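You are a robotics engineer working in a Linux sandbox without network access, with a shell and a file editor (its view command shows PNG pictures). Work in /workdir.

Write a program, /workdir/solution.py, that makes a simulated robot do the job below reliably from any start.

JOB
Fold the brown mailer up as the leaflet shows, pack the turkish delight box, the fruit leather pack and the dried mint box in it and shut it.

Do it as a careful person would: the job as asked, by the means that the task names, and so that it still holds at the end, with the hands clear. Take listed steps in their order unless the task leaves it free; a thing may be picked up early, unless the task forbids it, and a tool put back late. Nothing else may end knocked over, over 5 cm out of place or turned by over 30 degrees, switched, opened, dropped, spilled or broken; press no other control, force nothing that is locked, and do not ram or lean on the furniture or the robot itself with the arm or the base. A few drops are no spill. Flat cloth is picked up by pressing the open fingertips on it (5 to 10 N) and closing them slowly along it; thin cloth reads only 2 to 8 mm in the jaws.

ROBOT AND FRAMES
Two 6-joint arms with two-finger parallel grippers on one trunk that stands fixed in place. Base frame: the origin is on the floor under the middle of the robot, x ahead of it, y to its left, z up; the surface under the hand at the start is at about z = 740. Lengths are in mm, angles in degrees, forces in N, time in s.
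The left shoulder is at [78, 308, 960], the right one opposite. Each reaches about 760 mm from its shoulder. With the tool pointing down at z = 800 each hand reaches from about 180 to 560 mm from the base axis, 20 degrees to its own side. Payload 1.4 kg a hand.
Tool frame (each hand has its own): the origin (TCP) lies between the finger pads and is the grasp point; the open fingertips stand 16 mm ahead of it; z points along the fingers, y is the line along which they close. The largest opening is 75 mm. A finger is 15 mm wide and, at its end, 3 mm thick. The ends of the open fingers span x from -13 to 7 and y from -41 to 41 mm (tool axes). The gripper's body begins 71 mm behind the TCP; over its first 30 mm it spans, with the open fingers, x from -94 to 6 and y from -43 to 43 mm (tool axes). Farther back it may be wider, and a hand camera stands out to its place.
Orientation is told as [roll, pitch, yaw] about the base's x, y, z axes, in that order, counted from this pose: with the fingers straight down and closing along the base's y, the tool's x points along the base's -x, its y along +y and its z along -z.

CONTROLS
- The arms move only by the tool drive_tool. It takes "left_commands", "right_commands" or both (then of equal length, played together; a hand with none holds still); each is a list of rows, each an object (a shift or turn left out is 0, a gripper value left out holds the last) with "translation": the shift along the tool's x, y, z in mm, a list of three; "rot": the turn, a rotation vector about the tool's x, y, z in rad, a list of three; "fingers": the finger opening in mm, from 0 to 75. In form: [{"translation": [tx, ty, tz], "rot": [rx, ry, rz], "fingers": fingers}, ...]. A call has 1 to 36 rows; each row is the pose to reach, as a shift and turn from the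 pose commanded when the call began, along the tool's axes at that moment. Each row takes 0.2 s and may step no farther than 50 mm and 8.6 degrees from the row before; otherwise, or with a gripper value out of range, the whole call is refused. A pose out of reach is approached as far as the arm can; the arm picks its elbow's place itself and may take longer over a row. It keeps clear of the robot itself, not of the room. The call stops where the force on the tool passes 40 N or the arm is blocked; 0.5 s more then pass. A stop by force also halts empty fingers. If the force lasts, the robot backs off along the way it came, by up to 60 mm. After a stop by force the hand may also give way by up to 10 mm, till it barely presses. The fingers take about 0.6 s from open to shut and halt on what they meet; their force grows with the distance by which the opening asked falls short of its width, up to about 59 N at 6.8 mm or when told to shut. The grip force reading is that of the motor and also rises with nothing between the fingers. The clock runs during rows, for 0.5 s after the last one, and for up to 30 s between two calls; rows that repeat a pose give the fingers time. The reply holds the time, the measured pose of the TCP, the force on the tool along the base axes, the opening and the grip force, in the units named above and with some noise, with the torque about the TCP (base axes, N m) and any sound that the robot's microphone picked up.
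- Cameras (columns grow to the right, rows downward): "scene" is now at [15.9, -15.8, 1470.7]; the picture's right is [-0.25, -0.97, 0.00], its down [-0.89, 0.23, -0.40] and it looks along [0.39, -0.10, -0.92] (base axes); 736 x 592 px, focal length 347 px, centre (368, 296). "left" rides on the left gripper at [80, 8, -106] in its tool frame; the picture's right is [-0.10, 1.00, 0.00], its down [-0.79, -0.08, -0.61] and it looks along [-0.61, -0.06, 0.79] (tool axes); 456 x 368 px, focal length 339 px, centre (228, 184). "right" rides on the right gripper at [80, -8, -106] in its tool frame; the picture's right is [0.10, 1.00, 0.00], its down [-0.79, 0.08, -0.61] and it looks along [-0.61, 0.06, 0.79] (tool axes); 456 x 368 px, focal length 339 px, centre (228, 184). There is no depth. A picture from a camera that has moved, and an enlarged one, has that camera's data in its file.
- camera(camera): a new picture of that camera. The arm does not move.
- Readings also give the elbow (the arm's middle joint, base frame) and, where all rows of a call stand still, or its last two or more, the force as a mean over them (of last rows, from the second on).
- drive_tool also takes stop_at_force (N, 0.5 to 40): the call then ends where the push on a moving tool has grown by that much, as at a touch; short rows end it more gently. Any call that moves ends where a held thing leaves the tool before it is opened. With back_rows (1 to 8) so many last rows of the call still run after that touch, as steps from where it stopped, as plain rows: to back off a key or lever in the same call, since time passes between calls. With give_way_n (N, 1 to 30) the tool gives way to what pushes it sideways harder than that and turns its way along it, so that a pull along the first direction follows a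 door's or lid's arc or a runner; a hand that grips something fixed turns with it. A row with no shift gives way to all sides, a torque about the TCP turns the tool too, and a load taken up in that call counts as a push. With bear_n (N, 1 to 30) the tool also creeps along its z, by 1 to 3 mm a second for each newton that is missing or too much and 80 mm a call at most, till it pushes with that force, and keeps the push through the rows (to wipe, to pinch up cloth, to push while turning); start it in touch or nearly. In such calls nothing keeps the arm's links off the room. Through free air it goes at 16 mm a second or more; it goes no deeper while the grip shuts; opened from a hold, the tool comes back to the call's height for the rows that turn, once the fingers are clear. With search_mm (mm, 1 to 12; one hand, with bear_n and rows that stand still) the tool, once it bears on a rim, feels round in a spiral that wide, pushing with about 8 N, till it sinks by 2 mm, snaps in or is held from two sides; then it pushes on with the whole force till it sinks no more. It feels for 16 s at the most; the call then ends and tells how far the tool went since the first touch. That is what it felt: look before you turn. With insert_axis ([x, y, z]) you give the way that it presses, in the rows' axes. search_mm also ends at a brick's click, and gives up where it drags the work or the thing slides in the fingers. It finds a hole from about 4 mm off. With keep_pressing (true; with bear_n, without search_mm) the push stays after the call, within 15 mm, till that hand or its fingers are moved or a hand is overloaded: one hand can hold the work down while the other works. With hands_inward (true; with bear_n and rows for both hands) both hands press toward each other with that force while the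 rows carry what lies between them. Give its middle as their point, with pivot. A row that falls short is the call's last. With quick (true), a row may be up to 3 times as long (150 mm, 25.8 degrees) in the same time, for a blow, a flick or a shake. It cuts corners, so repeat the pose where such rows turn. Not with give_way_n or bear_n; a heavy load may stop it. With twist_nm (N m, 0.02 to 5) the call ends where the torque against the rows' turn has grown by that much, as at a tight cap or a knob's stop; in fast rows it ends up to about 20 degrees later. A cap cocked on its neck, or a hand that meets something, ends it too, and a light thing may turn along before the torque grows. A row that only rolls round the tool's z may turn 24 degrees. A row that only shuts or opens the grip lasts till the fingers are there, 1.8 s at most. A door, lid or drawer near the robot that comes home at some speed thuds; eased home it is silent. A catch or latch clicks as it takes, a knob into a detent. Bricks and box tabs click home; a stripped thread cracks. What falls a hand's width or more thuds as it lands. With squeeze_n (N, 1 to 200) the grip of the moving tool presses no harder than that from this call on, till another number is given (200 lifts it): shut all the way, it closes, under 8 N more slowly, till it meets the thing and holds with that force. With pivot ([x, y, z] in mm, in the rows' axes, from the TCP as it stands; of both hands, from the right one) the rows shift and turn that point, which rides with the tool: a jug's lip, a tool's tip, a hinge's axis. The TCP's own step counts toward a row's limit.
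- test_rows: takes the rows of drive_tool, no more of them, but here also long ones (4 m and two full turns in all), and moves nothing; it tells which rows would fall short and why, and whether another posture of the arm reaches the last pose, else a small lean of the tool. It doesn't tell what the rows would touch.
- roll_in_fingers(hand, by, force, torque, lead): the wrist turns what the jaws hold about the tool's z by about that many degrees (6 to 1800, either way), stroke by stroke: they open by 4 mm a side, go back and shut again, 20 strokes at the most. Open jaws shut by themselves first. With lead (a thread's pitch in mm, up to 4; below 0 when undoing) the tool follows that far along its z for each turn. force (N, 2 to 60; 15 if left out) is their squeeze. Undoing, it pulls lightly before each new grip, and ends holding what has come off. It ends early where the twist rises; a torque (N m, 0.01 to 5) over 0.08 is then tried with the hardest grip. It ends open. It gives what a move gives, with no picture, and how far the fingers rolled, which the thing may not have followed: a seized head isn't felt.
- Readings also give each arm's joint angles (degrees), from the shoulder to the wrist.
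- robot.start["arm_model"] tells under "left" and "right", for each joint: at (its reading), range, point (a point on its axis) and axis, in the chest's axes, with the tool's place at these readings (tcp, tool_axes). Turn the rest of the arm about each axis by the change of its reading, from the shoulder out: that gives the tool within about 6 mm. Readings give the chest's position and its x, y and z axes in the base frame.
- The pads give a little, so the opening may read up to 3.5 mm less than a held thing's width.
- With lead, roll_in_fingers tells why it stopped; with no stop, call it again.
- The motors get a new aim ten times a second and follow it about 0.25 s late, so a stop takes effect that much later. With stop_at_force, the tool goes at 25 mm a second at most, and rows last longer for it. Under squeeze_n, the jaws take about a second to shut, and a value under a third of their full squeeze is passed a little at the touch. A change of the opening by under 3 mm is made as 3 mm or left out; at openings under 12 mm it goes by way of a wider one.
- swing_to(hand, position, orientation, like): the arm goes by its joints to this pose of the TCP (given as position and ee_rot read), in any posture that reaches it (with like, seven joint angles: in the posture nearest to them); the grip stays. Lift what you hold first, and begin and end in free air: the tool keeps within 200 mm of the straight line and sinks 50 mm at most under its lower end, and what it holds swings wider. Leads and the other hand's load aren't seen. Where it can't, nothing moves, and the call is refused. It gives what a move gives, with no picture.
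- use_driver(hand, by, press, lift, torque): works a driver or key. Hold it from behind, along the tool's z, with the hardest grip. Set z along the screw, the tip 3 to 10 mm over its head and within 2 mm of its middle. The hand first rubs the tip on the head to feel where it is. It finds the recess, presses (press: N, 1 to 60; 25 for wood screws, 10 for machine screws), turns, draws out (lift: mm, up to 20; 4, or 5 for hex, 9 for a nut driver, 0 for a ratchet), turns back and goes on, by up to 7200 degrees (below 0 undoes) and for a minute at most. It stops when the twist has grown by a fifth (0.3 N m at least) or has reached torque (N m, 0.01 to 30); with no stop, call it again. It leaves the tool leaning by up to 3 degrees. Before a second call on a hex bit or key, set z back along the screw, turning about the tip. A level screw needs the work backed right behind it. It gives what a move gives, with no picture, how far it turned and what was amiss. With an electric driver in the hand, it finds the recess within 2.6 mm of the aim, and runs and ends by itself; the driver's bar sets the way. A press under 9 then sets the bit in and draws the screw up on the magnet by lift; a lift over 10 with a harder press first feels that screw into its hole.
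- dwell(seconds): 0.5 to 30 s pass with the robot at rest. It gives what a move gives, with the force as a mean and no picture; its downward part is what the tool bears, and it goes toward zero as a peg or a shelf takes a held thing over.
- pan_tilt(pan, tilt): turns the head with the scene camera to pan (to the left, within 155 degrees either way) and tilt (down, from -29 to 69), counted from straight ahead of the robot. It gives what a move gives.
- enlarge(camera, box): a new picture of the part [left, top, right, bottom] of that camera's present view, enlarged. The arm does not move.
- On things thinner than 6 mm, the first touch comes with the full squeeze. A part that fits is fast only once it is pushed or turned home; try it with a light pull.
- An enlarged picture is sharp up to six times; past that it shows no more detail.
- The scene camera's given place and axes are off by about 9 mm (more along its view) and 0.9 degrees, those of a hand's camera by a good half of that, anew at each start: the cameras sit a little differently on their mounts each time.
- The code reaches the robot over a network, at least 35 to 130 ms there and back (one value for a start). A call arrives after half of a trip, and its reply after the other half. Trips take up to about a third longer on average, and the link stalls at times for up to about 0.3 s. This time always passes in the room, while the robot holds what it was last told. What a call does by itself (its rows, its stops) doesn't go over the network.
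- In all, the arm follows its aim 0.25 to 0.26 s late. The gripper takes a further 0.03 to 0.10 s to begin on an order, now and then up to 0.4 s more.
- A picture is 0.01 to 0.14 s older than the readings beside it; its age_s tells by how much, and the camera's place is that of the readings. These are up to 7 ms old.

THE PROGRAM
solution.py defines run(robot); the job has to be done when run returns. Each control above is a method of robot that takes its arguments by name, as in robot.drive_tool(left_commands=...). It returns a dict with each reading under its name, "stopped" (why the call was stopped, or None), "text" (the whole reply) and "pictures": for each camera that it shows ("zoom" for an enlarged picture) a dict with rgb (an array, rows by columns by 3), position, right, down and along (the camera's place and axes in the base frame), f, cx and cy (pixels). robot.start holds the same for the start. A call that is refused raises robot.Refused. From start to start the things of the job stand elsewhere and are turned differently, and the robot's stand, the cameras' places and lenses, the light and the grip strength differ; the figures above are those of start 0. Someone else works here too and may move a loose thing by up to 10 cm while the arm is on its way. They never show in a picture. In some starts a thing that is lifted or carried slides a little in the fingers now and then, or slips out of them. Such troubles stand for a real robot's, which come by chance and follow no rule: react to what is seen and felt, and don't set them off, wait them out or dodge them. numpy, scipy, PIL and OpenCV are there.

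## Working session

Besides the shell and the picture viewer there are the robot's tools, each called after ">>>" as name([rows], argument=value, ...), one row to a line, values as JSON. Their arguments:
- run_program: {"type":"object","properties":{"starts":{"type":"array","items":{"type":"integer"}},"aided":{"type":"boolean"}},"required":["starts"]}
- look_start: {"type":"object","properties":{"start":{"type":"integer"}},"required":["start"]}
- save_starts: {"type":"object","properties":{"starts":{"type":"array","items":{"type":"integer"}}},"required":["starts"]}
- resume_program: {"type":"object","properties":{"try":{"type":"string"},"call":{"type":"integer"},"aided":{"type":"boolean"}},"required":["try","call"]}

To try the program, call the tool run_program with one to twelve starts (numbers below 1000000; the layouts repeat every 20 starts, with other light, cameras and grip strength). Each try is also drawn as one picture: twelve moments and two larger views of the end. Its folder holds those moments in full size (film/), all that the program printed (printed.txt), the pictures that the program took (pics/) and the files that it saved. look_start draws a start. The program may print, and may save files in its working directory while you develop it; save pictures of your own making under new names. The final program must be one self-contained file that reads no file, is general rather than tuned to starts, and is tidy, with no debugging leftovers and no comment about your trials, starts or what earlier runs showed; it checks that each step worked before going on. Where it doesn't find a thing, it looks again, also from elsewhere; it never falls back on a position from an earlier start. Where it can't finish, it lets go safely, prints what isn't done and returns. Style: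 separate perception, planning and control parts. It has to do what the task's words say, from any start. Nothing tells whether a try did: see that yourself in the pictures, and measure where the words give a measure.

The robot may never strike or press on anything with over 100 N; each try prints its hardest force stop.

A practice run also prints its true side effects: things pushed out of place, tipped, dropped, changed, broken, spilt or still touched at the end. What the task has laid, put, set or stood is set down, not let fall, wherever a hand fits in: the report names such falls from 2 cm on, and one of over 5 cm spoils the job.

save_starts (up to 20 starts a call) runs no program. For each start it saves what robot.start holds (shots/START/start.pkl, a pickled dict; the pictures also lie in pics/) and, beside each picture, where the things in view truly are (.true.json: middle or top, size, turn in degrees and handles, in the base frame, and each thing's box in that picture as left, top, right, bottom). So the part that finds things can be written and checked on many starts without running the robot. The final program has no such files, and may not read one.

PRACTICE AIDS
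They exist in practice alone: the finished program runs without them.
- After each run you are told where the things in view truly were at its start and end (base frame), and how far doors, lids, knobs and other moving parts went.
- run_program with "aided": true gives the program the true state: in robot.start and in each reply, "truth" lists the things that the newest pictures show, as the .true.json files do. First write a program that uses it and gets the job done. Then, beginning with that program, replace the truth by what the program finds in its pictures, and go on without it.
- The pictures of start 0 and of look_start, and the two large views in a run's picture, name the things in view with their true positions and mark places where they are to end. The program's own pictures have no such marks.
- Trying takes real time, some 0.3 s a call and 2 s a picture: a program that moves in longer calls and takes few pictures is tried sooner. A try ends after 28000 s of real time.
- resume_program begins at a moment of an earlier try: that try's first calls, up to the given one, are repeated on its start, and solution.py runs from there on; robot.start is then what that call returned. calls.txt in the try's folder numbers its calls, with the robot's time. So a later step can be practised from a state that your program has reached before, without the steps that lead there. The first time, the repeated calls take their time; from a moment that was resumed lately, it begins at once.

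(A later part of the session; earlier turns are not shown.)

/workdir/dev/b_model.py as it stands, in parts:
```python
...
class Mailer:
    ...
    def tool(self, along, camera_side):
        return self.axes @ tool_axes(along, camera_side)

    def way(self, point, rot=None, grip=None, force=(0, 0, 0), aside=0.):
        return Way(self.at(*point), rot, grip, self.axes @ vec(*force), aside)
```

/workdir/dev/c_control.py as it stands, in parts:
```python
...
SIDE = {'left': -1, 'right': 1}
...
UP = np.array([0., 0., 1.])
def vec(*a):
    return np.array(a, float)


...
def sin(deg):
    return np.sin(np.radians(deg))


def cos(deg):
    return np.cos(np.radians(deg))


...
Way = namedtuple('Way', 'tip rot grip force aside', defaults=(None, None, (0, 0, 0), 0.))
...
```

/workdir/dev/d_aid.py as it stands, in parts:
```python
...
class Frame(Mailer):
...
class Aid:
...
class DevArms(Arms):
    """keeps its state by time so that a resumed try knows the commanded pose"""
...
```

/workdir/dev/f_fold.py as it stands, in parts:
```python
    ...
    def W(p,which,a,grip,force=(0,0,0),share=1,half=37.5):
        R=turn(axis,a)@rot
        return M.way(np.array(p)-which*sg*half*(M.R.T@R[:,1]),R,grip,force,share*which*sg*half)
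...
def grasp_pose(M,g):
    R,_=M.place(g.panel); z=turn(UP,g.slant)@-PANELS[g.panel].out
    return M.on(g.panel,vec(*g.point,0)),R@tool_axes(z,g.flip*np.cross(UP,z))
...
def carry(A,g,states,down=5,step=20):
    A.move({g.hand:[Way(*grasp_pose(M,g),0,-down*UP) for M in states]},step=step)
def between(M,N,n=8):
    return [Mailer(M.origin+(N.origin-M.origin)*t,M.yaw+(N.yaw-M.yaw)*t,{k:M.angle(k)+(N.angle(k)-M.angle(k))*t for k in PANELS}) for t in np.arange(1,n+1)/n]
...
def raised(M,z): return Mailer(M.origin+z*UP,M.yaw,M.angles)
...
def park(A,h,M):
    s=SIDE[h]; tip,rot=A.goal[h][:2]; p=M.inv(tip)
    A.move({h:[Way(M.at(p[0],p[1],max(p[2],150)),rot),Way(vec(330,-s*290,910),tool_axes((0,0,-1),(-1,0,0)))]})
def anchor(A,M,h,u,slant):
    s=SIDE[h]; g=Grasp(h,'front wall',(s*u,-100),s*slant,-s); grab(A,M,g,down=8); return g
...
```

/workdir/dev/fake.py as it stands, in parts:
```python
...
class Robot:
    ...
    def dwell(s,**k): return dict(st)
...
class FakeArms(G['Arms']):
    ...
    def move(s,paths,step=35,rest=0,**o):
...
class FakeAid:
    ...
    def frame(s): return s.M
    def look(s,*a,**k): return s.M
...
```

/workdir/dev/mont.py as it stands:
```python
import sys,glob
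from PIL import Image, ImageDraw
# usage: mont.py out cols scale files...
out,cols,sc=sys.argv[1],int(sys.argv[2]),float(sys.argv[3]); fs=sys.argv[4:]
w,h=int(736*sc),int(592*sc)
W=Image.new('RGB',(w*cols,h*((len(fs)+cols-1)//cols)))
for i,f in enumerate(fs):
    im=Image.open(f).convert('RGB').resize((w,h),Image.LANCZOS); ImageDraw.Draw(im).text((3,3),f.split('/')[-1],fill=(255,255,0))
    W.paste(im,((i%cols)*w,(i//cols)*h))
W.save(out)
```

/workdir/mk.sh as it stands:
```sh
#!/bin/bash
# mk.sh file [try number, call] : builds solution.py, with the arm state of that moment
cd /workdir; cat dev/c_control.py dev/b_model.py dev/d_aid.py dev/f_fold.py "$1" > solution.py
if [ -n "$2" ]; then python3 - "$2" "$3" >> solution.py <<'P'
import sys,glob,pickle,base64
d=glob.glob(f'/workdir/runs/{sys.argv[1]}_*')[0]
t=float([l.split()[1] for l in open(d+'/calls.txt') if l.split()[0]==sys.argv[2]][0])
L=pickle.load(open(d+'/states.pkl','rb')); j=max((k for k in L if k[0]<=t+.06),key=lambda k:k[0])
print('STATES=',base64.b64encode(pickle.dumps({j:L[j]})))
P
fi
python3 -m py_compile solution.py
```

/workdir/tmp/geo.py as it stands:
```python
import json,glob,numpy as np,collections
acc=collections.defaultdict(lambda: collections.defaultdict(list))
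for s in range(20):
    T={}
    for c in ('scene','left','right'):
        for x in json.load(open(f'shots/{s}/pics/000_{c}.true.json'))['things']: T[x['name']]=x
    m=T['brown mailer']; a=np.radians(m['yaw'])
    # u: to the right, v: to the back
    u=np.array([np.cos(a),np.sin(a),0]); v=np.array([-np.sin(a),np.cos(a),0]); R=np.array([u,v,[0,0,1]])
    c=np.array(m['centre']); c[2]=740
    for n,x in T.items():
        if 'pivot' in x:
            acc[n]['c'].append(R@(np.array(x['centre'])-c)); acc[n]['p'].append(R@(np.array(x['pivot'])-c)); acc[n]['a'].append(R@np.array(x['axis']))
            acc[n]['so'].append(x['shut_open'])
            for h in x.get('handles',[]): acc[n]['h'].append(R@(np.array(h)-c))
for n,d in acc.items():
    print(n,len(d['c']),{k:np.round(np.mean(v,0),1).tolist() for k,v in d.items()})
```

```bash
cd /workdir; cat dev/f_fold.py
```

```text
def lean(M,hand,side=0,back=0,camera='out'):
    """tool leaning to its own side and toward the robot by so many degrees"""
    s=SIDE[hand]; z=vec(-s*np.tan(np.radians(side)),np.tan(np.radians(back)),-1)
    return M.tool(z,(s,0,0) if camera=='out' else (0,-1,0))
def hold(A,M,hand,u,v,rot,force=14):
    A.move({hand:[M.way((u,v,130),rot,0),M.way((u,v,15))]})
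    A.move({hand:[M.way((u,v,3)),M.way((u,v,3),force=(0,0,-force))]},step=10)
def padway(M,rot,grip,out):
    """ways for the end of the finger that lies toward out"""
    y=M.R.T@rot[:,1]; off=y*np.sign(y@out)*grip/2
    return (lambda p,force=(0,0,0): M.way(np.array(p)-off,rot,grip,force)),off
def lift_edge(A,M,h,hinge,out,length,rot,deg=44,push=5,across=1.3,grip=40):
    hinge=vec(*hinge,0); out=vec(*out,0); P=hinge+out*(length+10); W,off=padway(M,rot,grip,out)
    A.move({h:[W(P+20*UP)]})
    A.move({h:[W(P+2*UP),W(P+2*UP,-2*UP)]},step=6)
    z=(M.inv(A.tip(h))+off)[2]; E=hinge+out*(length-2)+z*UP
    A.move({h:[W(E,-2*UP-out*2.5),W(E,-2.5*UP-out*push)]},step=6)
    at=M.inv(A.tip(h))+off; print('  edge z',z.round(1),at,'off',((at-hinge)@out-length).round(1))
    hinge=hinge+out*((at-hinge)@out-length)+at[2]*UP
    e=lambda a: cos(a)*out+sin(a)*UP; n=lambda a: cos(a)*UP-sin(a)*out
    A.move({h:[W(hinge+length*e(a),-push*e(a)+n(a)*across*min(1,a/12)) for a in np.arange(0,deg+1,4)]},step=10)
    return lambda: A.move({h:[W(hinge+length*e(deg)),W(hinge+length*e(deg)+15*out+10*UP)]},step=15)
def drag(A,D,M,G,force=7):
    pts={'left':(-125,0),'right':(125,0)}
    A.move({h:[M.way((*pts[h],130),lean(M,h,10,0,'front'),0),M.way((*pts[h],15))] for h in HANDS})
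    A.move({h:[M.way((*pts[h],3)),M.way((*pts[h],3),force=(0,0,-force))] for h in HANDS},step=10)
    y0=np.degrees(np.arctan2(M.R[1,0],M.R[0,0])); y1=np.degrees(np.arctan2(G.R[1,0],G.R[0,0]))
    Fs=[Frame(*(M.o+(G.o-M.o)*t)[:2],y0+(y1-y0)*t) for t in np.linspace(0,1,6)[1:]]
    def f(h):
        d=unit(G.P(*pts[h],0)-M.P(*pts[h],0)); return d*force*.4-force*UP
    A.move({h:[Way(F.P(*pts[h],3),lean(F,h,10,0,'front'),0,f(h)) for F in Fs] for h in HANDS},step=15)
    A.move({h:[G.way((*pts[h],3)),G.way((*pts[h],130))] for h in HANDS},step=20)
    return D.look('dragged',half=200)
def pincer(A,M,h,edge,out,rot,deg=45,squeeze=10,press=25,D=None):
    """rot: upright orientation, closing along out"""
    edge=vec(*edge,0); out=vec(*out,0); axis=M.R@np.cross(out,UP); sg=np.sign((M.R.T@rot[:,1])@out)
    def W(p,which,a,grip,force=(0,0,0),share=1,half=37.5):
        R=turn(axis,a)@rot
        return M.way(np.array(p)-which*sg*half*(M.R.T@R[:,1]),R,grip,force,share*which*sg*half)
    P=edge+6*out
    A.move({h:[W(P+60*UP,1,-8,75),W(P+15*UP,1,-8,75)]})
    A.move({h:[W(P+2*UP,1,-8,75),W(P+2*UP,1,-8,75,-2*UP)]},step=6)
    at=lambda which: M.inv(A.tip(h)+which*sg*A.width(h)/2*A.pose(h)[1][:,1])
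    z=at(1)[2]; P=edge-6*out+z*UP
    A.move({h:[W(P,1,-8,75,-2*UP-3*out)]},step=6); P=at(1); print('  pad at',P-edge,z.round(1))
    Q=P-75*out+3*UP
    A.move({h:[W(P,1,-2,75,-4*UP),W(Q,-1,-2,75,-press*UP,0)]},step=12); print('  tips',at(1),at(-1),M.R.T@A.push(h))
    if D: D.look('pressed',hands=[])
    A.move({h:[W(Q,-1,-2,55,-press*UP,0)]},rest=4,squeeze_n=squeeze); print('  width',A.width(h))
    path=[W(Q,-1,-2,55,-press*UP,1,36)]
    for a in np.arange(2,deg+1,4):
        path.append(W(Q,-1,a,55,-press*UP,1,36))
        if D:
            A.move({h:path},step=10); path=[]; D.look(a,hands=[]); print('  tips',at(1),at(-1),A.width(h),A.reading[h+'_gripper_force']); a<20 and A.robot.enlarge(camera=h,box=[100,100,380,324])
    if path: A.move({h:path},step=10)
    A.move({h:[W(Q,-1,deg,75),W(Q+40*UP,-1,deg,75),W(Q+100*UP,-1,0,75)]},step=20,squeeze_n=200)
def swing(A,M,h,H,out,rot,until,holder=None,down=28,squeeze=4,limit=20,stride=9,D=None):
    H=vec(*H); out=vec(*out,0); along=np.cross(UP,out); e=lambda a: cos(a)*out+sin(a)*UP; n=lambda a: cos(a)*UP-sin(a)*out
    for k in range(40):
        p=M.inv(A.tip(h))-H; a=np.degrees(np.arctan2(p@UP,p@out)); a+=360*(a<-90); r=np.hypot(p@UP,p@out)
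        f=M.R.T@A.push(h); t=np.clip(f@n(a),0,limit)
        if D and k%2==0: D.look(f'a={a:.0f} r={r:.0f} t={f@n(a):.1f} c={-f@e(a):.1f}',hands=[])
        if a>until-2 or t>=limit: break
        b=min(a+stride,until); F=(t+.4)*n(b)-(squeeze+.15*t)*e(b)
        paths={h:[M.way(H+r*e(b),rot(b),0,F)]}
        if holder: paths[holder]=[A.goal[holder]._replace(force=M.R@(-(F@out)*out-down*UP))]
        A.move(paths,step=25)
    return a,r
Grasp=namedtuple('Grasp','hand panel point slant flip')
def grasp_pose(M,g):
    R,_=M.place(g.panel); z=turn(UP,g.slant)@-PANELS[g.panel].out
    return M.on(g.panel,vec(*g.point,0)),R@tool_axes(z,g.flip*np.cross(UP,z))
def scoop(A,M,g,tau,depth,D=None,gap=46,clear=8,angles=None):
    """pinch a panel whose edge stands a little off the table, bending it to tau"""
    h=g.hand; out=M.axes@PANELS[g.panel].out; N=M.bent(angles or {g.panel:tau}); tip,rot=grasp_pose(N,g); z=rot[:,2]
    e=cos(tau)*out+sin(tau)*UP; n=cos(tau)*UP-sin(tau)*out
    E=M.on(g.panel,vec(*g.point,0)+depth*PANELS[g.panel].out); T=E-depth*e-(1.5+clear)*n
    W=lambda p,grip,f=(0,0,0): Way(p+n*grip/2,rot,grip,vec(*f))
    short=max(0,(743-T[2])/e[2]); T=T+short*e
    A.move({h:[W(T-80*z,gap),W(T-28*z,gap)]}); miss=A.goal[h].tip-A.tip(h); print('  miss',miss,'short',short)
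    A.move({h:[W(T-14*z+miss,gap),W(T+miss,gap,2*z*(short>0))]},step=7)
    if D: D.look('scoop',hands=[h]); D.side(h)
    T=T+miss+(clear+4)*n; tip=tip+short*e
    A.move({h:[W(T,gap-2*clear-8),W(T+(tip-T)*.1,10),W(T+(tip-T)*.3,0),W(tip,0,-4*UP)]},step=8,rest=2)
    return N,g._replace(point=vec(*g.point)+short*PANELS[g.panel].out[:2])
def let_go(A,g,M,rest,gap=30):
    """ease the panel back to about where it stays, open, and draw off"""
    N=M.bent(rest if isinstance(rest,dict) else {g.panel:rest}); carry(A,g,between(M,N,4),2); release(A,g.hand,gap)
def release(A,h,gap=30):
    tip,rot=A.pose(h); A.move({h:[Way(tip,rot,0),Way(tip,rot,gap),Way(tip,rot,gap),Way(tip-55*rot[:,2],rot,gap)]},step=15,squeeze_n=200)
def carry(A,g,states,down=5,step=20):
    A.move({g.hand:[Way(*grasp_pose(M,g),0,-down*UP) for M in states]},step=step)
def between(M,N,n=8):
    return [Mailer(M.origin+(N.origin-M.origin)*t,M.yaw+(N.yaw-M.yaw)*t,{k:M.angle(k)+(N.angle(k)-M.angle(k))*t for k in PANELS}) for t in np.arange(1,n+1)/n]
def grab(A,M,g,gap=34,down=3):
    h=g.hand; tip,rot=grasp_pose(M,g); z=rot[:,2]
    A.move({h:[Way(tip-75*z,rot,gap),Way(tip-45*z,rot,gap)]},squeeze_n=200); miss=A.goal[h].tip-A.tip(h)
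    A.move({h:[Way(tip+miss,rot,gap),Way(tip+miss,rot,0),Way(tip+miss,rot,0,-down*UP)]},step=15,rest=1)
def away(A,h,M,z=150):
    s=SIDE[h]; p=M.inv(A.goal[h].tip); A.move({h:[Way(M.at(p[0],p[1],max(p[2],z))),Way(vec(330,-s*300,930),M.tool((0,0,-1),(0,-1,0)))]})
def raised(M,z): return Mailer(M.origin+z*UP,M.yaw,M.angles)
def both(A,gs,states,downs,step=20):
    A.move({g.hand:[Way(*grasp_pose(M,g),0,-d*UP) for M in states] for g,d in zip(gs,downs)},step=step)
def overfold(A,M,g,to,force,squeeze,hold=5,D=None):
    """the tool keeps its lean and the panel pivots in a light grip"""
    h=g.hand; rot=A.goal[h].rot; a0=M.angle(g.panel); W=lambda a,f: Way(grasp_pose(M.bent({g.panel:a}),g)[0],rot,0,-f*UP)
    A.move({h:[W(a0,force[0])]},step=10); A.move({h:[A.goal[h]]},rest=2,squeeze_n=squeeze)
    A.move({h:[W(a,f) for a,f in zip(np.linspace(a0,to,5),np.linspace(*force,5))]},step=8)
    A.robot.dwell(seconds=hold)
    if D: D.look('over',hands=[h])
    A.move({h:[W((a0+to)/2,force[0]*.6),W(a0,4)]},step=10)
def chain(h,t1,t2): return {h+' outer wall':t1,h+' wall top':t2,h+' inner wall':t2}
def park(A,h,M):
    s=SIDE[h]; tip,rot=A.goal[h][:2]; p=M.inv(tip)
    A.move({h:[Way(M.at(p[0],p[1],max(p[2],150)),rot),Way(vec(330,-s*290,910),tool_axes((0,0,-1),(-1,0,0)))]})
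def anchor(A,M,h,u,slant):
    s=SIDE[h]; g=Grasp(h,'front wall',(s*u,-100),s*slant,-s); grab(A,M,g,down=8); return g
def front_ear(A,D,M,h,to=143):
    s=SIDE[h]; n=h+' front ear'; g=Grasp(h,n,(s*122,-97),-s*80,s); N=M.bent({n:8,'front wall':88})
    grab(A,N,g); N2=N.bent({n:to}); carry(A,g,between(N,N2,10),1); A.robot.dwell(seconds=6); D.look(n,hands=[h])
    let_go(A,g,N2,85,24)
def back_ear(A,D,M,an,h,to=120):
    s=SIDE[h]; n=h+' back ear'; g=Grasp(h,n,(s*120,85),-s*17,s)
    carry(A,an,[raised(M,58)],-1)
    N,g=scoop(A,raised(M,34),g,55,22,gap=64,clear=14)
    N=raised(N,-34); both(A,[an,g],[N],[5,3])
    N2=N.bent({n:to}); carry(A,g,between(N,N2,6),4); A.robot.dwell(seconds=6); D.look(n,hands=[h])
    let_go(A,g,N2,72,24)
def side_wall(A,D,M,an,h,t1=86,t2=60):
    s=SIDE[h]; g=Grasp(h,h+' inner wall',(s*205,0),-s*15,s)
    carry(A,an,[raised(M,58)],-1)
    N,g=scoop(A,raised(M,50),g,55,22,gap=64,clear=14,angles=chain(h,5,25))
    N=raised(N,-50); both(A,[an,g],[N],[5,3]); release(A,an.hand); park(A,an.hand,M); D.look('side',hands=[h])
    for a,b in ((5,t2),(t1,(120-t1)/2)):
        N2=N.bent(chain(h,a,b)); carry(A,g,between(N,N2,6),3); N=N2; A.robot.dwell(seconds=4); D.look((a,b),hands=[h])
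    let_go(A,g,N,chain(h,.63*(t1-12),.6*(t2-12)),24)
```

>>> resume_program(try="036_start7", call=131, aided=true)

```text
start 7: the program ran to its end; ended at 353 s after 69 calls; force stops 0; side effects: none; picture: runs/037_start7/film.png
truly, at the start (base frame, mm): brown mailer middle [322.0, -32.0, 741.0], turned -76.0 degrees; turkish delight box middle [512.0, 265.0, 751.0], turned 23.0 degrees; brown mailer inside top [326.0, -31.0, 743.0], turned -76.0 degrees; fruit leather pack middle [563.0, 176.0, 749.0], turned 8.0 degrees; dried mint box middle [366.0, 329.0, 749.0], turned 113.0 degrees; brown mailer right outer wall middle [352.0, -155.0, 741.0], turned to -0.0 degrees (shut 90.0, open 0.0); brown mailer front wall middle [236.0, -53.0, 741.0], turned to 0.0 degrees (shut 90.0, open 0.0); brown mailer back wall middle [409.0, -11.0, 741.0], turned to -0.0 degrees (shut 90.0, open 0.0); brown mailer right front ear middle [265.0, -165.0, 741.0], turned to -0.0 degrees (shut 90.0, open 0.0); brown mailer right back ear middle [435.0, -123.0, 741.0], turned to 0.0 degrees (shut 90.0, open 0.0); brown mailer right wall top middle [361.0, -189.0, 741.0], turned to 0.0 degrees (shut 90.0, open 0.0); brown mailer right inner wall middle [369.0, -224.0, 741.0], turned to 0.0 degrees (shut 90.0, open 0.0); brown mailer left outer wall middle [293.0, 90.0, 741.0], turned to -0.0 degrees (shut 90.0, open 0.0); brown mailer left inner wall middle [276.0, 159.0, 741.0], turned to 0.0 degrees (shut 90.0, open 0.0); brown mailer left front ear middle [210.0, 59.0, 741.0], turned to -0.0 degrees (shut 90.0, open 0.0); brown mailer left back ear middle [380.0, 100.0, 741.0], turned to 0.0 degrees (shut 90.0, open 0.0)
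truly, at the end (base frame, mm): brown mailer middle [358.0, 25.0, 742.0], turned -88.0 degrees; turkish delight box middle [511.0, 266.0, 751.0], turned 23.0 degrees; brown mailer inside top [362.0, 25.0, 743.0], turned -88.0 degrees; fruit leather pack middle [568.0, 221.0, 749.0], turned 1.0 degrees; dried mint box middle [366.0, 329.0, 749.0], turned 113.0 degrees; brown mailer left inner wall middle [351.0, 209.0, 768.0], turned to 48.3 degrees (shut 90.0, open 0.0); brown mailer right inner wall middle [364.0, -154.0, 771.0], turned to 60.9 degrees (shut 90.0, open 0.0); brown mailer left wall top middle [352.0, 186.0, 742.0], turned to 3.1 degrees (shut 90.0, open 0.0); brown mailer left front ear middle [320.0, 117.0, 774.0], turned to 82.5 degrees (shut 90.0, open 0.0); brown mailer left outer wall middle [353.0, 150.0, 742.0], turned to 0.6 degrees (shut 90.0, open 0.0); brown mailer right wall top middle [363.0, -137.0, 742.0], turned to 4.2 degrees (shut 90.0, open 0.0); brown mailer left back ear middle [442.0, 126.0, 765.0], turned to 69.5 degrees (shut 90.0, open 0.0); brown mailer right front ear middle [327.0, -72.0, 774.0], turned to 76.9 degrees (shut 90.0, open 0.0); brown mailer right outer wall middle [362.0, -101.0, 742.0], turned to 0.0 degrees (shut 90.0, open 0.0); brown mailer right back ear middle [449.0, -71.0, 765.0], turned to 69.3 degrees (shut 90.0, open 0.0); brown mailer front wall middle [299.0, 22.0, 774.0], turned to 85.7 degrees (shut 90.0, open 0.0)
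truly, parts that move: brown mailer right outer wall turns from 90 (shut) to 0 (open) degrees: -0 at the start, -0 to 6.1 on the way, 0 at the end; brown mailer front wall turns from 90 (shut) to 0 (open) degrees: 0 at the start, 0 to 92.4 on the way, 85.7 at the end; brown mailer back wall turns from 90 (shut) to 0 (open) degrees: -0 at the start, -9.7 to 8.1 on the way, -0 at the end; brown mailer right front ear turns from 90 (shut) to 0 (open) degrees: -0 at the start, -0 to 85.9 on the way, 76.9 at the end; brown mailer right back ear turns from 90 (shut) to 0 (open) degrees: 0 at the start, 0 to 119.4 on the way, 69.3 at the end; brown mailer right wall top turns from 90 (shut) to 0 (open) degrees: 0 at the start, 0 to 14.8 on the way, 4.2 at the end; brown mailer right inner wall turns from 90 (shut) to 0 (open) degrees: 0 at the start, -0.1 to 107.9 on the way, 60.9 at the end; brown mailer left outer wall turns from 90 (shut) to 0 (open) degrees: -0 at the start, -0.1 to 10.6 on the way, 0.6 at the end
state 207.7 207.8 0.3
[moved] F=87 lfe=-8 rbe=70 rfe=84 | [370.0, 3.0, 742.0] -89.0 0 |
[anchor] F=87 lfe=-8 rbe=70 rfe=86 | [373.0, 4.0, 742.0] -89.0 0 |
[left front ear] F=87 lfe=141 rbe=70 rfe=86 | [374.0, 3.0, 742.0] -89.0 0 | l:[-57.3 -36.1  43.8] e[8.2 3.6 1.2] w2.2 F[-1.7  0.2 -1.9]
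[free] F=87 lfe=83 rbe=70 rfe=86 | [374.0, 3.0, 742.0] -89.0 0 |
  miss [-0.2  0.2  2.5] short 0
[left back ear] B=-1 F=89 lbe=120 lfe=83 llw=1 lid=1 rfe=86 | [367.0, 2.0, 742.0] -89.0 0 | l:[-72.2  88.4  28.8] e[ 3.7 -3.6  1.3] w2.7 F[-0.5 -0.1 -5.4]
[free] F=89 lbe=70 lfe=83 llw=1 rfe=86 | [367.0, 2.0, 742.0] -89.0 0 |
  miss [ 2.6 -0.4  3.1] short 0
[side] F=86 lbe=70 lfe=83 liw=41 llw=1 lwt=12 rfe=77 | [358.0, 1.0, 742.0] -89.0 0 | l:[-189.1    2.4   35.3] e[-1.4 -6.6 -7.9] w3.0 F[-2.4 -1.   2. ]
[(5, 40)] F=86 lbe=70 lfe=83 liw=69 llw=1 low=1 lwt=14 rfe=77 | [358.0, 1.0, 742.0] -89.0 1 | l:[-166.7    3.1   46.8] e[ 0.6 -5.9 -4.9] w3.0 F[-0.4  0.1 -0.4]
[(70, 25.0)] F=86 lbe=70 lfe=83 liw=87 llw=1 low=11 lwt=13 rfe=77 riw=1 rwt=2 | [368.0, -44.0, 758.0] -88.0 8 | l:[-136.7   -1.2   93.6] e[  4.4  -3.4 -10.2] w2.7 F[-0.1  0.2 -0.2]
[free] F=86 lbe=70 lfe=83 liw=49 lwt=3 rbe=70 rfe=77 riw=1 rwt=1 | [360.0, -11.0, 742.0] -87.0 0 |
[anchor] F=86 lbe=70 lfe=82 liw=49 lwt=3 rbe=70 rfe=77 riw=1 | [361.0, -11.0, 742.0] -86.0 0 |
  miss [ 3.3 -0.8  2.2] short 0
[side] F=86 liw=48 lwt=3 rbe=70 rfe=77 riw=38 rlw=1 row=4 rwt=12 | [357.0, -14.0, 742.0] -85.0 1 | r:[185.4  -4.   35.7] e[ 1.2 -5.  -7.5] w2.7 F[ 1.3 -0.5  1.2]
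[(5, 60)] B=1 F=86 lfe=82 liw=48 lwt=3 rbe=70 rfe=77 riw=108 rlw=1 row=2 rwt=14 | [363.0, -6.0, 742.0] -87.0 1 | r:[142.5  -3.9  40.4] e[-0.5 -4.  -5.7] w2.7 F[-0.2  0.1 -1.1]
[(86, 17.0)] F=86 lfe=82 liw=48 lwt=3 rbe=70 rfe=77 riw=94 rlw=1 row=6 rwt=10 | [361.0, 55.0, 766.0] -88.0 9 | r:[141.2  -3.6  97.1] e[ -1.2  -3.9 -10.3] w2.7 F[-0.4  0.2  0.8]
[free] F=86 lbe=70 lfe=82 liw=48 lwt=3 rbe=69 rfe=77 riw=61 rwt=4 | [358.0, 25.0, 742.0] -88.0 0 |
```

```bash
cd /workdir; cat z.sh; ./z.sh 037 4 0.5; python3 -c "
from PIL import Image; print(Image.open('tmp/a.png').size)"
```

```text
#!/bin/bash
# z.sh [run number] [cols] [scale] [sed selection]
d=$(ls -d runs/${1:-}* | tail -1)
python3 dev/mont.py tmp/a.png ${2:-3} ${3:-0.6} $(ls $d/pics/*zoom.png | sed -n "${4:-p}")
(1472, 1184)
```

View /workdir/tmp/a.png

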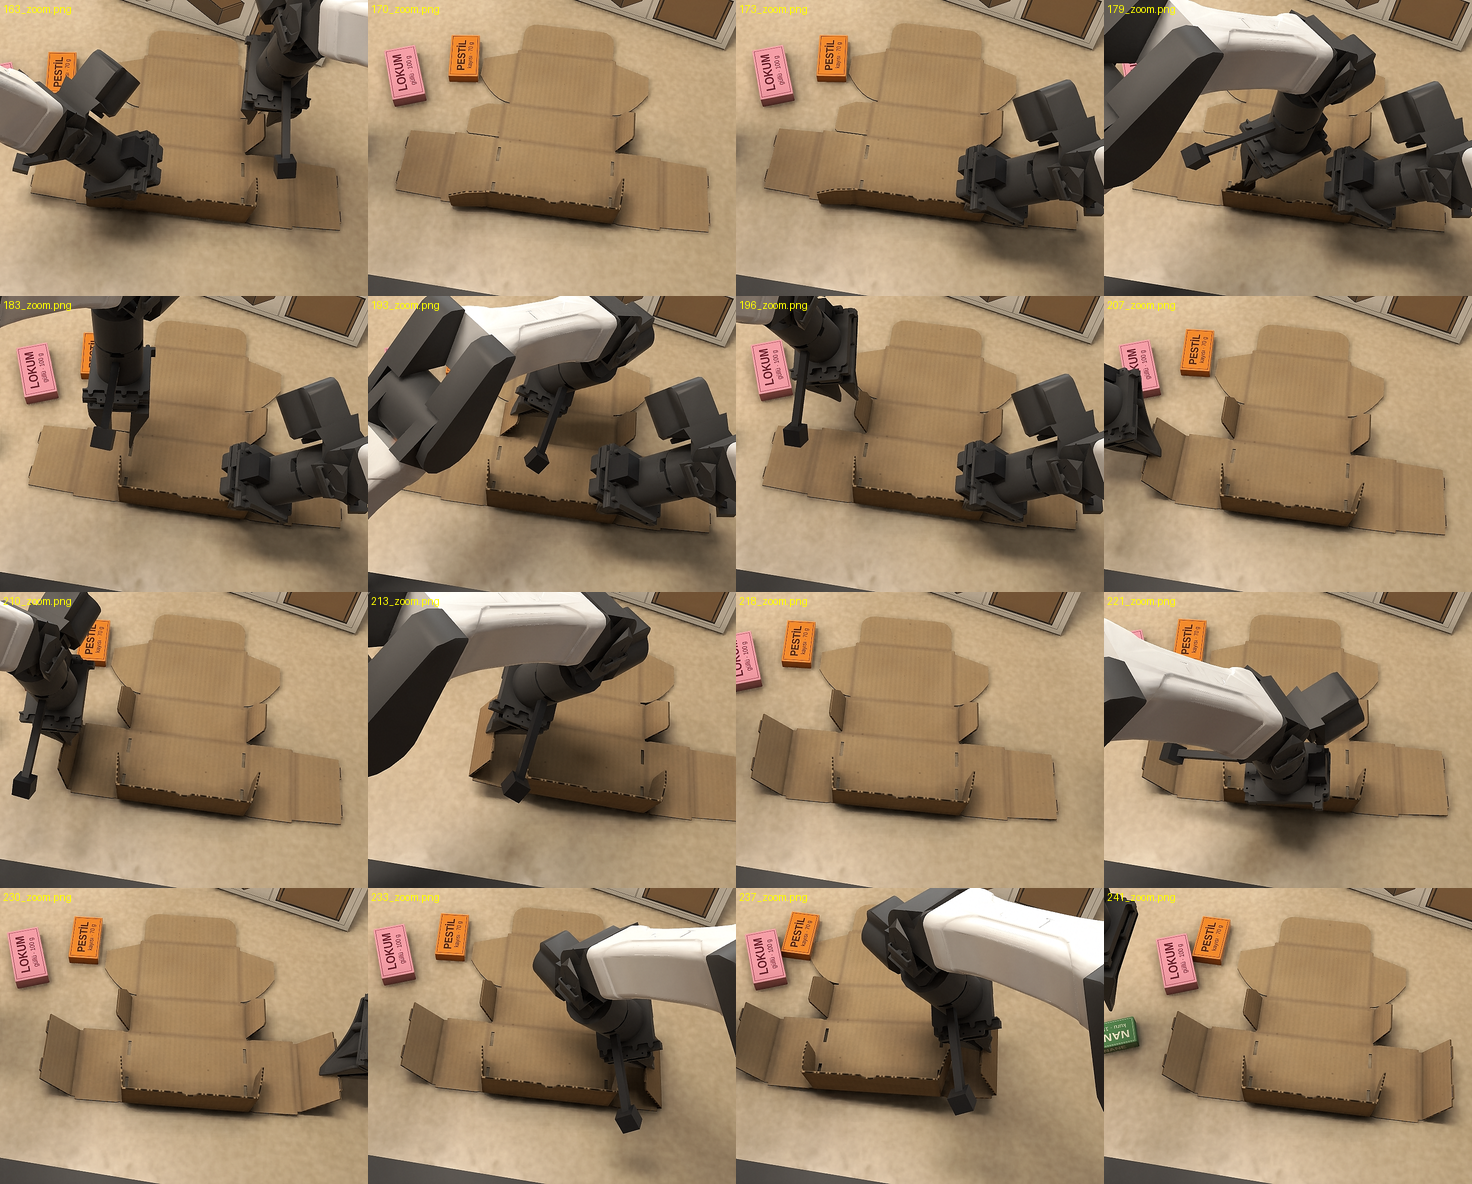

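```bash
cd /workdir
cat tmp/t.py; cat dev/geo.py; cat dev/fake.py; tail -3 runs/037_start7/calls.txt
```

```text
exec(open('/workdir/dev/geo.py').read())
A=range(0,95,10); print('raise back wall by left ear',list(A))
pre={'front wall':87,'right front ear':84,'left front ear':84,'left back ear':88,'right back ear':80,'left outer wall':35,'left wall top':15,'left inner wall':15}
for x,y,yaw in ():
  M0=Mailer((x,y,740),yaw,pre)
  for f in (1,-1):
    print(x,y,yaw,f,*[f"{sl}:"+''.join(flag('left',*pinch_pose(M0.bent({'back wall':a}),'left back ear',(-122,95),sl,f),0,M0.bent({'back wall':a}),('left back ear',)) for a in A) for sl in (0,-15,-30,-45,-55)])
print('chain pre-fold by right hand')
S=[(5,25),(5,45),(5,62),(30,40),(60,30),(85,15),(85,22),(85,30)]
for x,y,yaw in ((400,-50,-90),(400,0,-90),(350,0,-90),(400,50,-90)):
  M0=Mailer((x,y,740),yaw,{'front wall':87,'right front ear':84,'right back ear':70}); P=parts('left',*pinch_pose(M0,'front wall',(-72,-98),-40,1))
  def one(t1,t2,sl,f):
      M=M0.bent({'right outer wall':t1,'right wall top':t2,'right inner wall':t2}); return flag('right',*pinch_pose(M,'right inner wall',(205,0),sl,f),0,M,('right inner wall',),P)
  print(x,y,yaw,*[f"{sl}:"+''.join(one(a,b,sl,1) for a,b in S) for sl in (0,-15,-30)])
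def roll_pose(M,hand,t1,t2,L,r1,back=30,v=0,slack=0):
    s=SIDE[hand]; N=M.bent({hand+' outer wall':t1,hand+' wall top':t2,hand+' inner wall':t2})
    P1=N.on(hand+' inner wall',vec(s*(165.2+r1),v,-1.5)); y=M.axes@vec(s*cos(L),0,-sin(L))
    K=np.vstack([N.on(hand+' outer wall',[[s*158.3,v,-1.5]]),N.on(hand+' wall top',[[s*165.2,v,-1.5]])])
    w=min(75,((K-P1)@y).max()+slack); down=M.axes@vec(-s*sin(L),0,-cos(L)); z=cos(back)*down+sin(back)*M.axes[:,1]
    return N,P1+y*w/2,tool_axes(z,-M.axes[:,1]),w
print('roll')
R=[(46,32,40,48,30),(55,42,40,48,20),(65,45,35,48,0),(88,48,25,48,0),(90,60,15,48,0),(90,75,8,48,0),(90,90,0,48,0)]
for x,y,yaw in ((400,-50,-90),(400,0,-90),(350,0,-90),(400,50,-90)):
  M0=Mailer((x,y,740),yaw,{'front wall':87,'right front ear':88,'right back ear':88,'back wall':88,'left back ear':88,'left front ear':84})
  P=parts('left',*pinch_pose(M0,'left back ear',(-122,95),-42,-1))
  for back in (20,30,40):
    o=[roll_pose(M0,'right',a,b,L,r,back,0,sl) for a,b,L,r,sl in R]
    print(x,y,back,''.join(flag('right',t,r,w,N,('right inner wall','right wall top','right outer wall','right front ear','right back ear'),P) for N,t,r,w in o),[round(w) for *_,w in o],[round(gap(parts('right',t,r,w),P)[0]) for N,t,r,w in o])
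"""offline feasibility: joint margins and clearances of a tool pose against table, plate and the mailer's panels"""
exec(open('/workdir/dev/shape.py').read()); exec(open('/workdir/dev/b_model.py').read())
import cv2
np.set_printoptions(precision=1, suppress=True, linewidth=200)
def _fill(p,d=5):
    o=p.outline[:,:2]; lo,hi=o.min(0),o.max(0); G=np.stack(np.meshgrid(np.arange(lo[0],hi[0],d),np.arange(lo[1],hi[1],d)),-1).reshape(-1,2)
    G=[g for g in G if cv2.pointPolygonTest(o.astype(np.float32),(float(g[0]),float(g[1])),False)>0]
    for a,b in zip(o,np.roll(o,-1,0)): G+=list(np.linspace(a,b,int(np.linalg.norm(b-a)/3)+2))
    return np.c_[np.array(G),np.zeros(len(G))]
FILL={n:_fill(p) for n,p in PANELS.items()}
def check(hand,tip,rot,grip=0,M=None,skip=(),P=None):
    m=joint_margin(hand,tip,rot)
    if m<=-90: return dict(joint=m,table=-99,plate=-99,card=-99,what='')
    P=parts(hand,tip,rot,grip); Q=np.vstack([v for k,v in P.items() if k!='fore']); B=np.vstack([v for k,v in P.items() if k!='fing'])
    out=dict(joint=m,table=B[:,2].min()-740,plate=np.hypot(np.maximum(Q[:,0]-150,0),np.maximum(abs(Q[:,2]-885)-15,0)).min(),card=99,what='')
    if M is not None:
        t=cKDTree(Q); tb=cKDTree(B)
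        for n in PANELS:
            d=(tb if n in skip else t).query(M.on(n,FILL[n]),distance_upper_bound=out['card']+2)[0].min()-1.5
            if d<out['card']: out['card'],out['what']=d,n
    return out
def worst(L):
    o={k:round(min(c[k] for c in L)) for k in ('joint','table','plate','card')}; o['what']=min(L,key=lambda c:c['card'])['what']; return o
def pinch_pose(M,name,point,slant,flip):
    """tool in the panel's plane, pointing at the hinge, turned by slant about the panel's normal"""
    R,_=M.place(name); z=turn(UP,slant)@-PANELS[name].out
    return M.on(name,vec(*point,0)),R@tool_axes(z,flip*np.cross(UP,z))
import warnings; warnings.simplefilter('ignore')
def scan(hand,name,point,slant,flip,M0,A,other=None,extra=lambda a:{}):
    s=''
    for a in A:
        M=M0.bent({name:a,**extra(a)}); tip,rot=pinch_pose(M,name,point,slant,flip); s+=flag(hand,tip,rot,0,M,(name,),other)
    return s
def flag(hand,tip,rot,grip,M,skip=(),other=None):
    q=inverse(hand,tip,rot)
    if q is None or np.isnan(q).any(): return 'R'
    m=np.minimum(q-JOINT_RANGE[:,0],JOINT_RANGE[:,1]-q)
    if m.min()<=5: return str(m.argmin()+1)
    r=check(hand,tip,rot,grip,M,skip); c='t' if r['table']<=12 else 'p' if r['plate']<=20 else 'c' if r['card']<=4 else '#'
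    if c=='#' and other is not None:
        g=gap(parts(hand,tip,rot,grip),other)
        if g[0]-(20 if 'fore' in g or 'j4' in g else 0)<25: c='a'
    return c
"""dry run of solution.py: reach, arm-arm gap (on commanded poses), plate and table clearance"""
import sys,pickle,copy
exec(open('/workdir/dev/geo.py').read())
src=open('/workdir/solution.py').read(); G={}
exec(compile(src,'solution.py','exec'),G)
X0=[float(a) for a in sys.argv[1:4]]+[eval(a) for a in sys.argv[4:5]]
st=pickle.load(open('/workdir/shots/7/start.pkl','rb'))
import warnings; warnings.simplefilter('ignore')
class Robot:
    start=st
    class Refused(Exception): pass
    def drive_tool(s,**k): return dict(st)
    def dwell(s,**k): return dict(st)
    camera=enlarge=pan_tilt=dwell
class FakeArms(G['Arms']):
    n=0; extra=None
    def __init__(s,r):
        super().__init__(r)
        if 'STATES' in G:
            import base64; s.aim,g,s.drift,s.extra=list(pickle.loads(base64.b64decode(G['STATES'])).values())[0]; s.goal={h:G['Way'](*w) for h,w in g.items()}
    def pose(s,h):
        if h in getattr(s,'goal',{}): w=s.goal[h]; return w.tip,G['reachable'](h,w.tip,w.rot)
        return super().pose(h)
    def push(s,h): return s.goal[h].force
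    def width(s,h): return s.goal[h].grip if h in s.goal else 75
    def after(s,ends): pass
    def move(s,paths,step=35,rest=0,**o):
        aims={h:s._aims(h,s._steps(h,p,step)) for h,p in paths.items()}; n=max(len(a) for a in aims.values()); worst=(1e9,); pl=(1e9,); tb=(1e9,)
        for i in sorted(set(list(range(0,n,3))+[n-1])):
            cur={h:(aims[h][min(i,len(aims[h])-1)] if h in aims else (*s.aim[h],s.goal[h])) for h in HANDS}
            P={h:parts(h,c[0],c[1],c[2].grip) for h,c in cur.items()}
            g=gap(P['left'],P['right'])
            if len(g)>1: worst=min(worst,(g[0]-(20 if 'fore' in g or 'j4' in g else 0),*g[1:],i))
            for h in aims:
                for k,Q in P[h].items():
                    if k!='fore': pl=min(pl,(np.hypot(np.maximum(Q[:,0]-150,0),np.maximum(abs(Q[:,2]-885)-15,0)).min(),h,k,i))
                w=cur[h][2]
                for k,Q in parts(h,w.tip,G['reachable'](h,w.tip,w.rot),w.grip).items():
                    if k!='fing': tb=min(tb,(Q[:,2].min()-740,h,k,i))
        s.n+=1; f=sys._getframe(1); msg=[]
        if worst[0]<25: msg.append(f'ARMS {worst[0]:.0f} {worst[1:]}/{n}')
        if pl[0]<25: msg.append(f'PLATE {pl[0]:.0f} {pl[1:]}/{n}')
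        if tb[0]<12: msg.append(f'TABLE {tb[0]:.0f} {tb[1:]}/{n}')
        for h,a in aims.items():
            le=max(np.degrees(np.linalg.norm(rotvec(w.rot.T@G['reachable'](h,w.tip,w.rot)))) for _,_,w,_ in a)
            if le>1: msg.append(f'{h} leans {le:.0f}')
        if msg: print(f'move {s.n} {f.f_code.co_name}:{f.f_lineno}',*msg)
        return super().move(paths,step,rest,**o)
class FakeAid:
    def __init__(s,r,a): s.M=G['Frame'](*X0); s.new={}; s.T={t['name']:t for t in __import__('json').load(open('/workdir/shots/7/pics/000_scene.true.json'))['things']}
    def frame(s): return s.M
    def look(s,*a,**k): return s.M
    def side(s,h): pass
G['DevArms']=FakeArms; G['Aid']=FakeAid; G['print']=lambda *a,**k:None
G['run'](Robot()); print('dry run done')
198 350.6 s drive_tool
199 352.4 s drive_tool
200 352.5 s enlarge
```

```bash
cd /workdir; cat >> dev/f_fold.py <<'E'
def upright(M,h,out=0,back=0):
    s=SIDE[h]; return M.tool(cos(back)*vec(-s*sin(out),0,-cos(out))+vec(0,sin(back),0),(0,-1,0))
def press_flat(A,D,M,h,u0,v,high,inner,low,side,down,hold=5):
    s=SIDE[h]; R=upright(M,h); W=lambda u,z,f=(0,0,0): M.way((s*(u0+u),v,z),R,0,f)
    A.move({h:[W(55,120),W(55,high)]})
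    A.move({h:[W(25,high),W(0,high,(-s*side,0,0)),W(-inner,high,(-s*side*.9,0,-down*.5))]},step=15); D.look('in',hands=[h])
    A.move({h:[W(-inner,low,(-s*side*.3,0,-down))]},step=8); A.robot.dwell(seconds=hold); D.look('flat',hands=[h])
    A.move({h:[W(-inner,high,(-s*side*.5,0,0)),W(-inner+15,high+15),W(15,80),W(15,130)]},step=20)
def outer_wall(A,D,M,an,h,v=-25):
    s=SIDE[h]; R=upright(M,h,40); W=lambda u,z,f=(0,0,0),R=R: M.way((s*u,v,z),R,0,f)
    carry(A,an,[raised(M,58)],-1)
    A.move({h:[W(270,130),W(230,22),W(160,20)]}); D.look('under',hands=[h])
    e=lambda a: vec(s*cos(a),0,sin(a)); n=lambda a: vec(-s*sin(a),0,cos(a)); H=vec(s*93.4,v,1.5)
    f=lambda a: .35*np.radians(.365*a+7.6)/.055*n(a)
    A.move({h:[W(145,22,f(30))],an.hand:[Way(*grasp_pose(M,an),0,-8*UP)]},step=12); D.look('down',hands=[h])
    S=np.arange(40,93,7.5)
    A.move({h:[M.way(H+52*e(a)-4.5*n(a),upright(M,h,40-(a-40)*.4),0,f(a)) for a in S],an.hand:[Way(*grasp_pose(M,an),0,-8*UP-M.axes@f(a)*vec(.5,.5,0)) for a in S]},step=15)
    A.robot.dwell(seconds=5); D.look('up',hands=[h])
    A.move({h:[M.way(H+52*e(55)-4.5*n(55),R,0),W(175,45),W(230,120)],an.hand:[Way(*grasp_pose(M,an),0,-8*UP)]},step=20)
E
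cat > dev/x.py <<'E'
def run(robot):
    A=DevArms(robot); D=Aid(robot,A); M=D.frame()
    an=anchor(A,M,'left',61,40); G=Frame(372,-10,-90,M.angles); carry(A,an,between(raised(M,8),raised(G,8),3),1); carry(A,an,[G],8)
    M=D.look('moved',hands=[])
    press_flat(A,D,M,'right',90,84,32,33,11,4,7); M=D.look('free',hands=[])
    press_flat(A,D,M,'right',165,0,42,38,26,1.2,1.5); M=D.look('free',hands=[])
    outer_wall(A,D,M,an,'right'); park(A,'right',M); M=D.look('free',hands=[])
E
./mk.sh dev/x.py 037 200; python3 dev/fake.py 358 25 -88 "{'front wall':86}"
```

```text
dry run done
```

>>> resume_program(try="037_start7", call=200, aided=true)

```text
start 7: the program ran to its end; ended at 410 s after 33 calls; force stops 0; side effects: none; picture: runs/038_start7/film.png
truly, at the start (base frame, mm): brown mailer middle [322.0, -32.0, 741.0], turned -76.0 degrees; turkish delight box middle [512.0, 265.0, 751.0], turned 23.0 degrees; brown mailer inside top [326.0, -31.0, 743.0], turned -76.0 degrees; fruit leather pack middle [563.0, 176.0, 749.0], turned 8.0 degrees; dried mint box middle [366.0, 329.0, 749.0], turned 113.0 degrees; brown mailer right outer wall middle [352.0, -155.0, 741.0], turned to -0.0 degrees (shut 90.0, open 0.0); brown mailer front wall middle [236.0, -53.0, 741.0], turned to 0.0 degrees (shut 90.0, open 0.0); brown mailer back wall middle [409.0, -11.0, 741.0], turned to -0.0 degrees (shut 90.0, open 0.0); brown mailer right front ear middle [265.0, -165.0, 741.0], turned to -0.0 degrees (shut 90.0, open 0.0); brown mailer right back ear middle [435.0, -123.0, 741.0], turned to 0.0 degrees (shut 90.0, open 0.0); brown mailer right wall top middle [361.0, -189.0, 741.0], turned to 0.0 degrees (shut 90.0, open 0.0); brown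 mailer right inner wall middle [369.0, -224.0, 741.0], turned to 0.0 degrees (shut 90.0, open 0.0); brown mailer left outer wall middle [293.0, 90.0, 741.0], turned to -0.0 degrees (shut 90.0, open 0.0); brown mailer left inner wall middle [276.0, 159.0, 741.0], turned to 0.0 degrees (shut 90.0, open 0.0); brown mailer left front ear middle [210.0, 59.0, 741.0], turned to -0.0 degrees (shut 90.0, open 0.0); brown mailer left back ear middle [380.0, 100.0, 741.0], turned to 0.0 degrees (shut 90.0, open 0.0)
truly, at the end (base frame, mm): brown mailer middle [406.0, 151.0, 742.0], turned -100.0 degrees; turkish delight box middle [542.0, 319.0, 751.0], turned 14.0 degrees; fruit leather pack middle [596.0, 282.0, 749.0], turned 14.0 degrees; dried mint box middle [365.0, 364.0, 749.0], turned 120.0 degrees; brown mailer front wall middle [349.0, 162.0, 774.0], turned to 86.6 degrees (shut 90.0, open 0.0); brown mailer right front ear middle [356.0, 63.0, 774.0], turned to 76.9 degrees (shut 90.0, open 0.0); brown mailer left front ear middle [390.0, 249.0, 774.0], turned to 82.4 degrees (shut 90.0, open 0.0); brown mailer right outer wall middle [384.0, 27.0, 742.0], turned to 0.8 degrees (shut 90.0, open 0.0); brown mailer left outer wall middle [429.0, 276.0, 742.0], turned to 1.7 degrees (shut 90.0, open 0.0); brown mailer right wall top middle [378.0, -8.0, 743.0], turned to 4.5 degrees (shut 90.0, open 0.0); brown mailer back wall middle [494.0, 136.0, 741.0], turned to 0.0 degrees (shut 90.0, open 0.0); brown mailer right inner wall middle [375.0, -24.0, 772.0], turned to 60.9 degrees (shut 90.0, open 0.0); brown mailer right back ear middle [475.0, 39.0, 765.0], turned to 69.6 degrees (shut 90.0, open 0.0); brown mailer left back ear middle [510.0, 233.0, 765.0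], turned to 69.2 degrees (shut 90.0, open 0.0); brown mailer left inner wall middle [439.0, 333.0, 769.0], turned to 47.6 degrees (shut 90.0, open 0.0); brown mailer lid middle [580.0, 121.0, 742.0], turned to 0.0 degrees (shut 90.0, open 0.0)
truly, parts that move: brown mailer right outer wall turns from 90 (shut) to 0 (open) degrees: -0 at the start, -0 to 6.1 on the way, 0.8 at the end; brown mailer front wall turns from 90 (shut) to 0 (open) degrees: 0 at the start, 0 to 91.5 on the way, 86.6 at the end; brown mailer back wall turns from 90 (shut) to 0 (open) degrees: -0 at the start, -5.2 to 7.1 on the way, 0 at the end; brown mailer right front ear turns from 90 (shut) to 0 (open) degrees: -0 at the start, -0 to 85.9 on the way, 76.9 at the end; brown mailer right back ear turns from 90 (shut) to 0 (open) degrees: 0 at the start, 0 to 100.4 on the way, 69.6 at the end; brown mailer right wall top turns from 90 (shut) to 0 (open) degrees: 0 at the start, 0 to 14.8 on the way, 4.5 at the end; brown mailer right inner wall turns from 90 (shut) to 0 (open) degrees: 0 at the start, -0.1 to 107.9 on the way, 60.9 at the end; brown mailer left outer wall turns from 90 (shut) to 0 (open) degrees: -0 at the start, -0.1 to 10.6 on the way, 1.7 at the end
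state 352.4 352.5 0.5
[moved] F=87 lbe=69 lfe=83 liw=48 lwt=3 rfe=77 riw=61 rwt=4 | [388.0, -20.0, 742.0] -84.0 0 |
[in] F=87 lfe=82 lwt=3 rbe=98 rfe=77 riw=60 rlw=1 rwt=4 | [378.0, 24.0, 741.0] -80.0 0 | r:[87.6 80.4 22.7] e[-20.1  -1.6  -9.3] w0.0 F[-0.4  0.2 -0.3]
[flat] F=87 lfe=82 lwt=3 rbe=100 rfe=77 riw=60 rlw=1 rwt=4 | [378.0, 24.0, 742.0] -80.0 0 | r:[95.7 77.2  0.1] e[-12.1  -4.9 -10.9] w0.0 F[ 0.7  0.4 -3.6]
[free] F=87 lbe=69 lfe=82 liw=48 lwt=3 rbe=70 rfe=77 riw=60 rwt=4 | [378.0, 25.0, 742.0] -80.0 0 |
[in] F=87 lfe=82 liw=48 rbe=70 rfe=77 riw=94 rlw=1 row=2 rwt=9 | [388.0, 59.0, 742.0] -88.0 0 | r:[156.6   2.1  40.9] e[-2.8 -4.4 -1.1] w0.0 F[-0.5  0.5 -0.4]
[flat] F=87 lbe=69 lfe=82 rbe=70 rfe=77 riw=100 rlw=1 rwt=9 | [388.0, 60.0, 741.0] -89.0 0 | r:[158.6   6.   24.8] e[-1.6 -3.2 -1.2] w0.0 F[-0.1  0.2 -0.7]
[free] F=87 lbe=69 lfe=82 rbe=70 rfe=77 riw=61 rlw=1 row=1 rwt=5 | [387.0, 68.0, 742.0] -91.0 0 |
[under] F=87 lbe=69 lfe=82 liw=48 lwt=3 rbe=70 rfe=77 riw=62 rwt=5 | [392.0, 80.0, 742.0] -94.0 0 | r:[173.9 -21.5  17.7] e[ 0.5 -0.8 -2.3] w0.0 F[0.  0.1 0.8]
[down] F=87 lbe=69 lfe=82 liw=48 lwt=3 rbe=70 rfe=77 riw=63 row=3 rwt=5 | [394.0, 95.0, 742.0] -95.0 0 | r:[170.7 -21.2  22.2] e[-3.2 -1.7  0.2] w0.0 F[0.1 0.4 2.2]
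[up] F=87 lbe=69 lfe=82 liw=48 low=2 rbe=70 rfe=77 riw=73 rlw=1 row=5 rwt=6 | [407.0, 151.0, 758.0] -100.0 5 | r:[165.4 -17.9  59.7] e[-18.2  -2.9   6. ] w0.0 F[-0.7  0.3  0.6]
[free] F=87 lbe=69 lfe=82 liw=48 low=2 rbe=70 rfe=77 riw=61 row=1 rwt=4 | [406.0, 151.0, 742.0] -100.0 0 |
```

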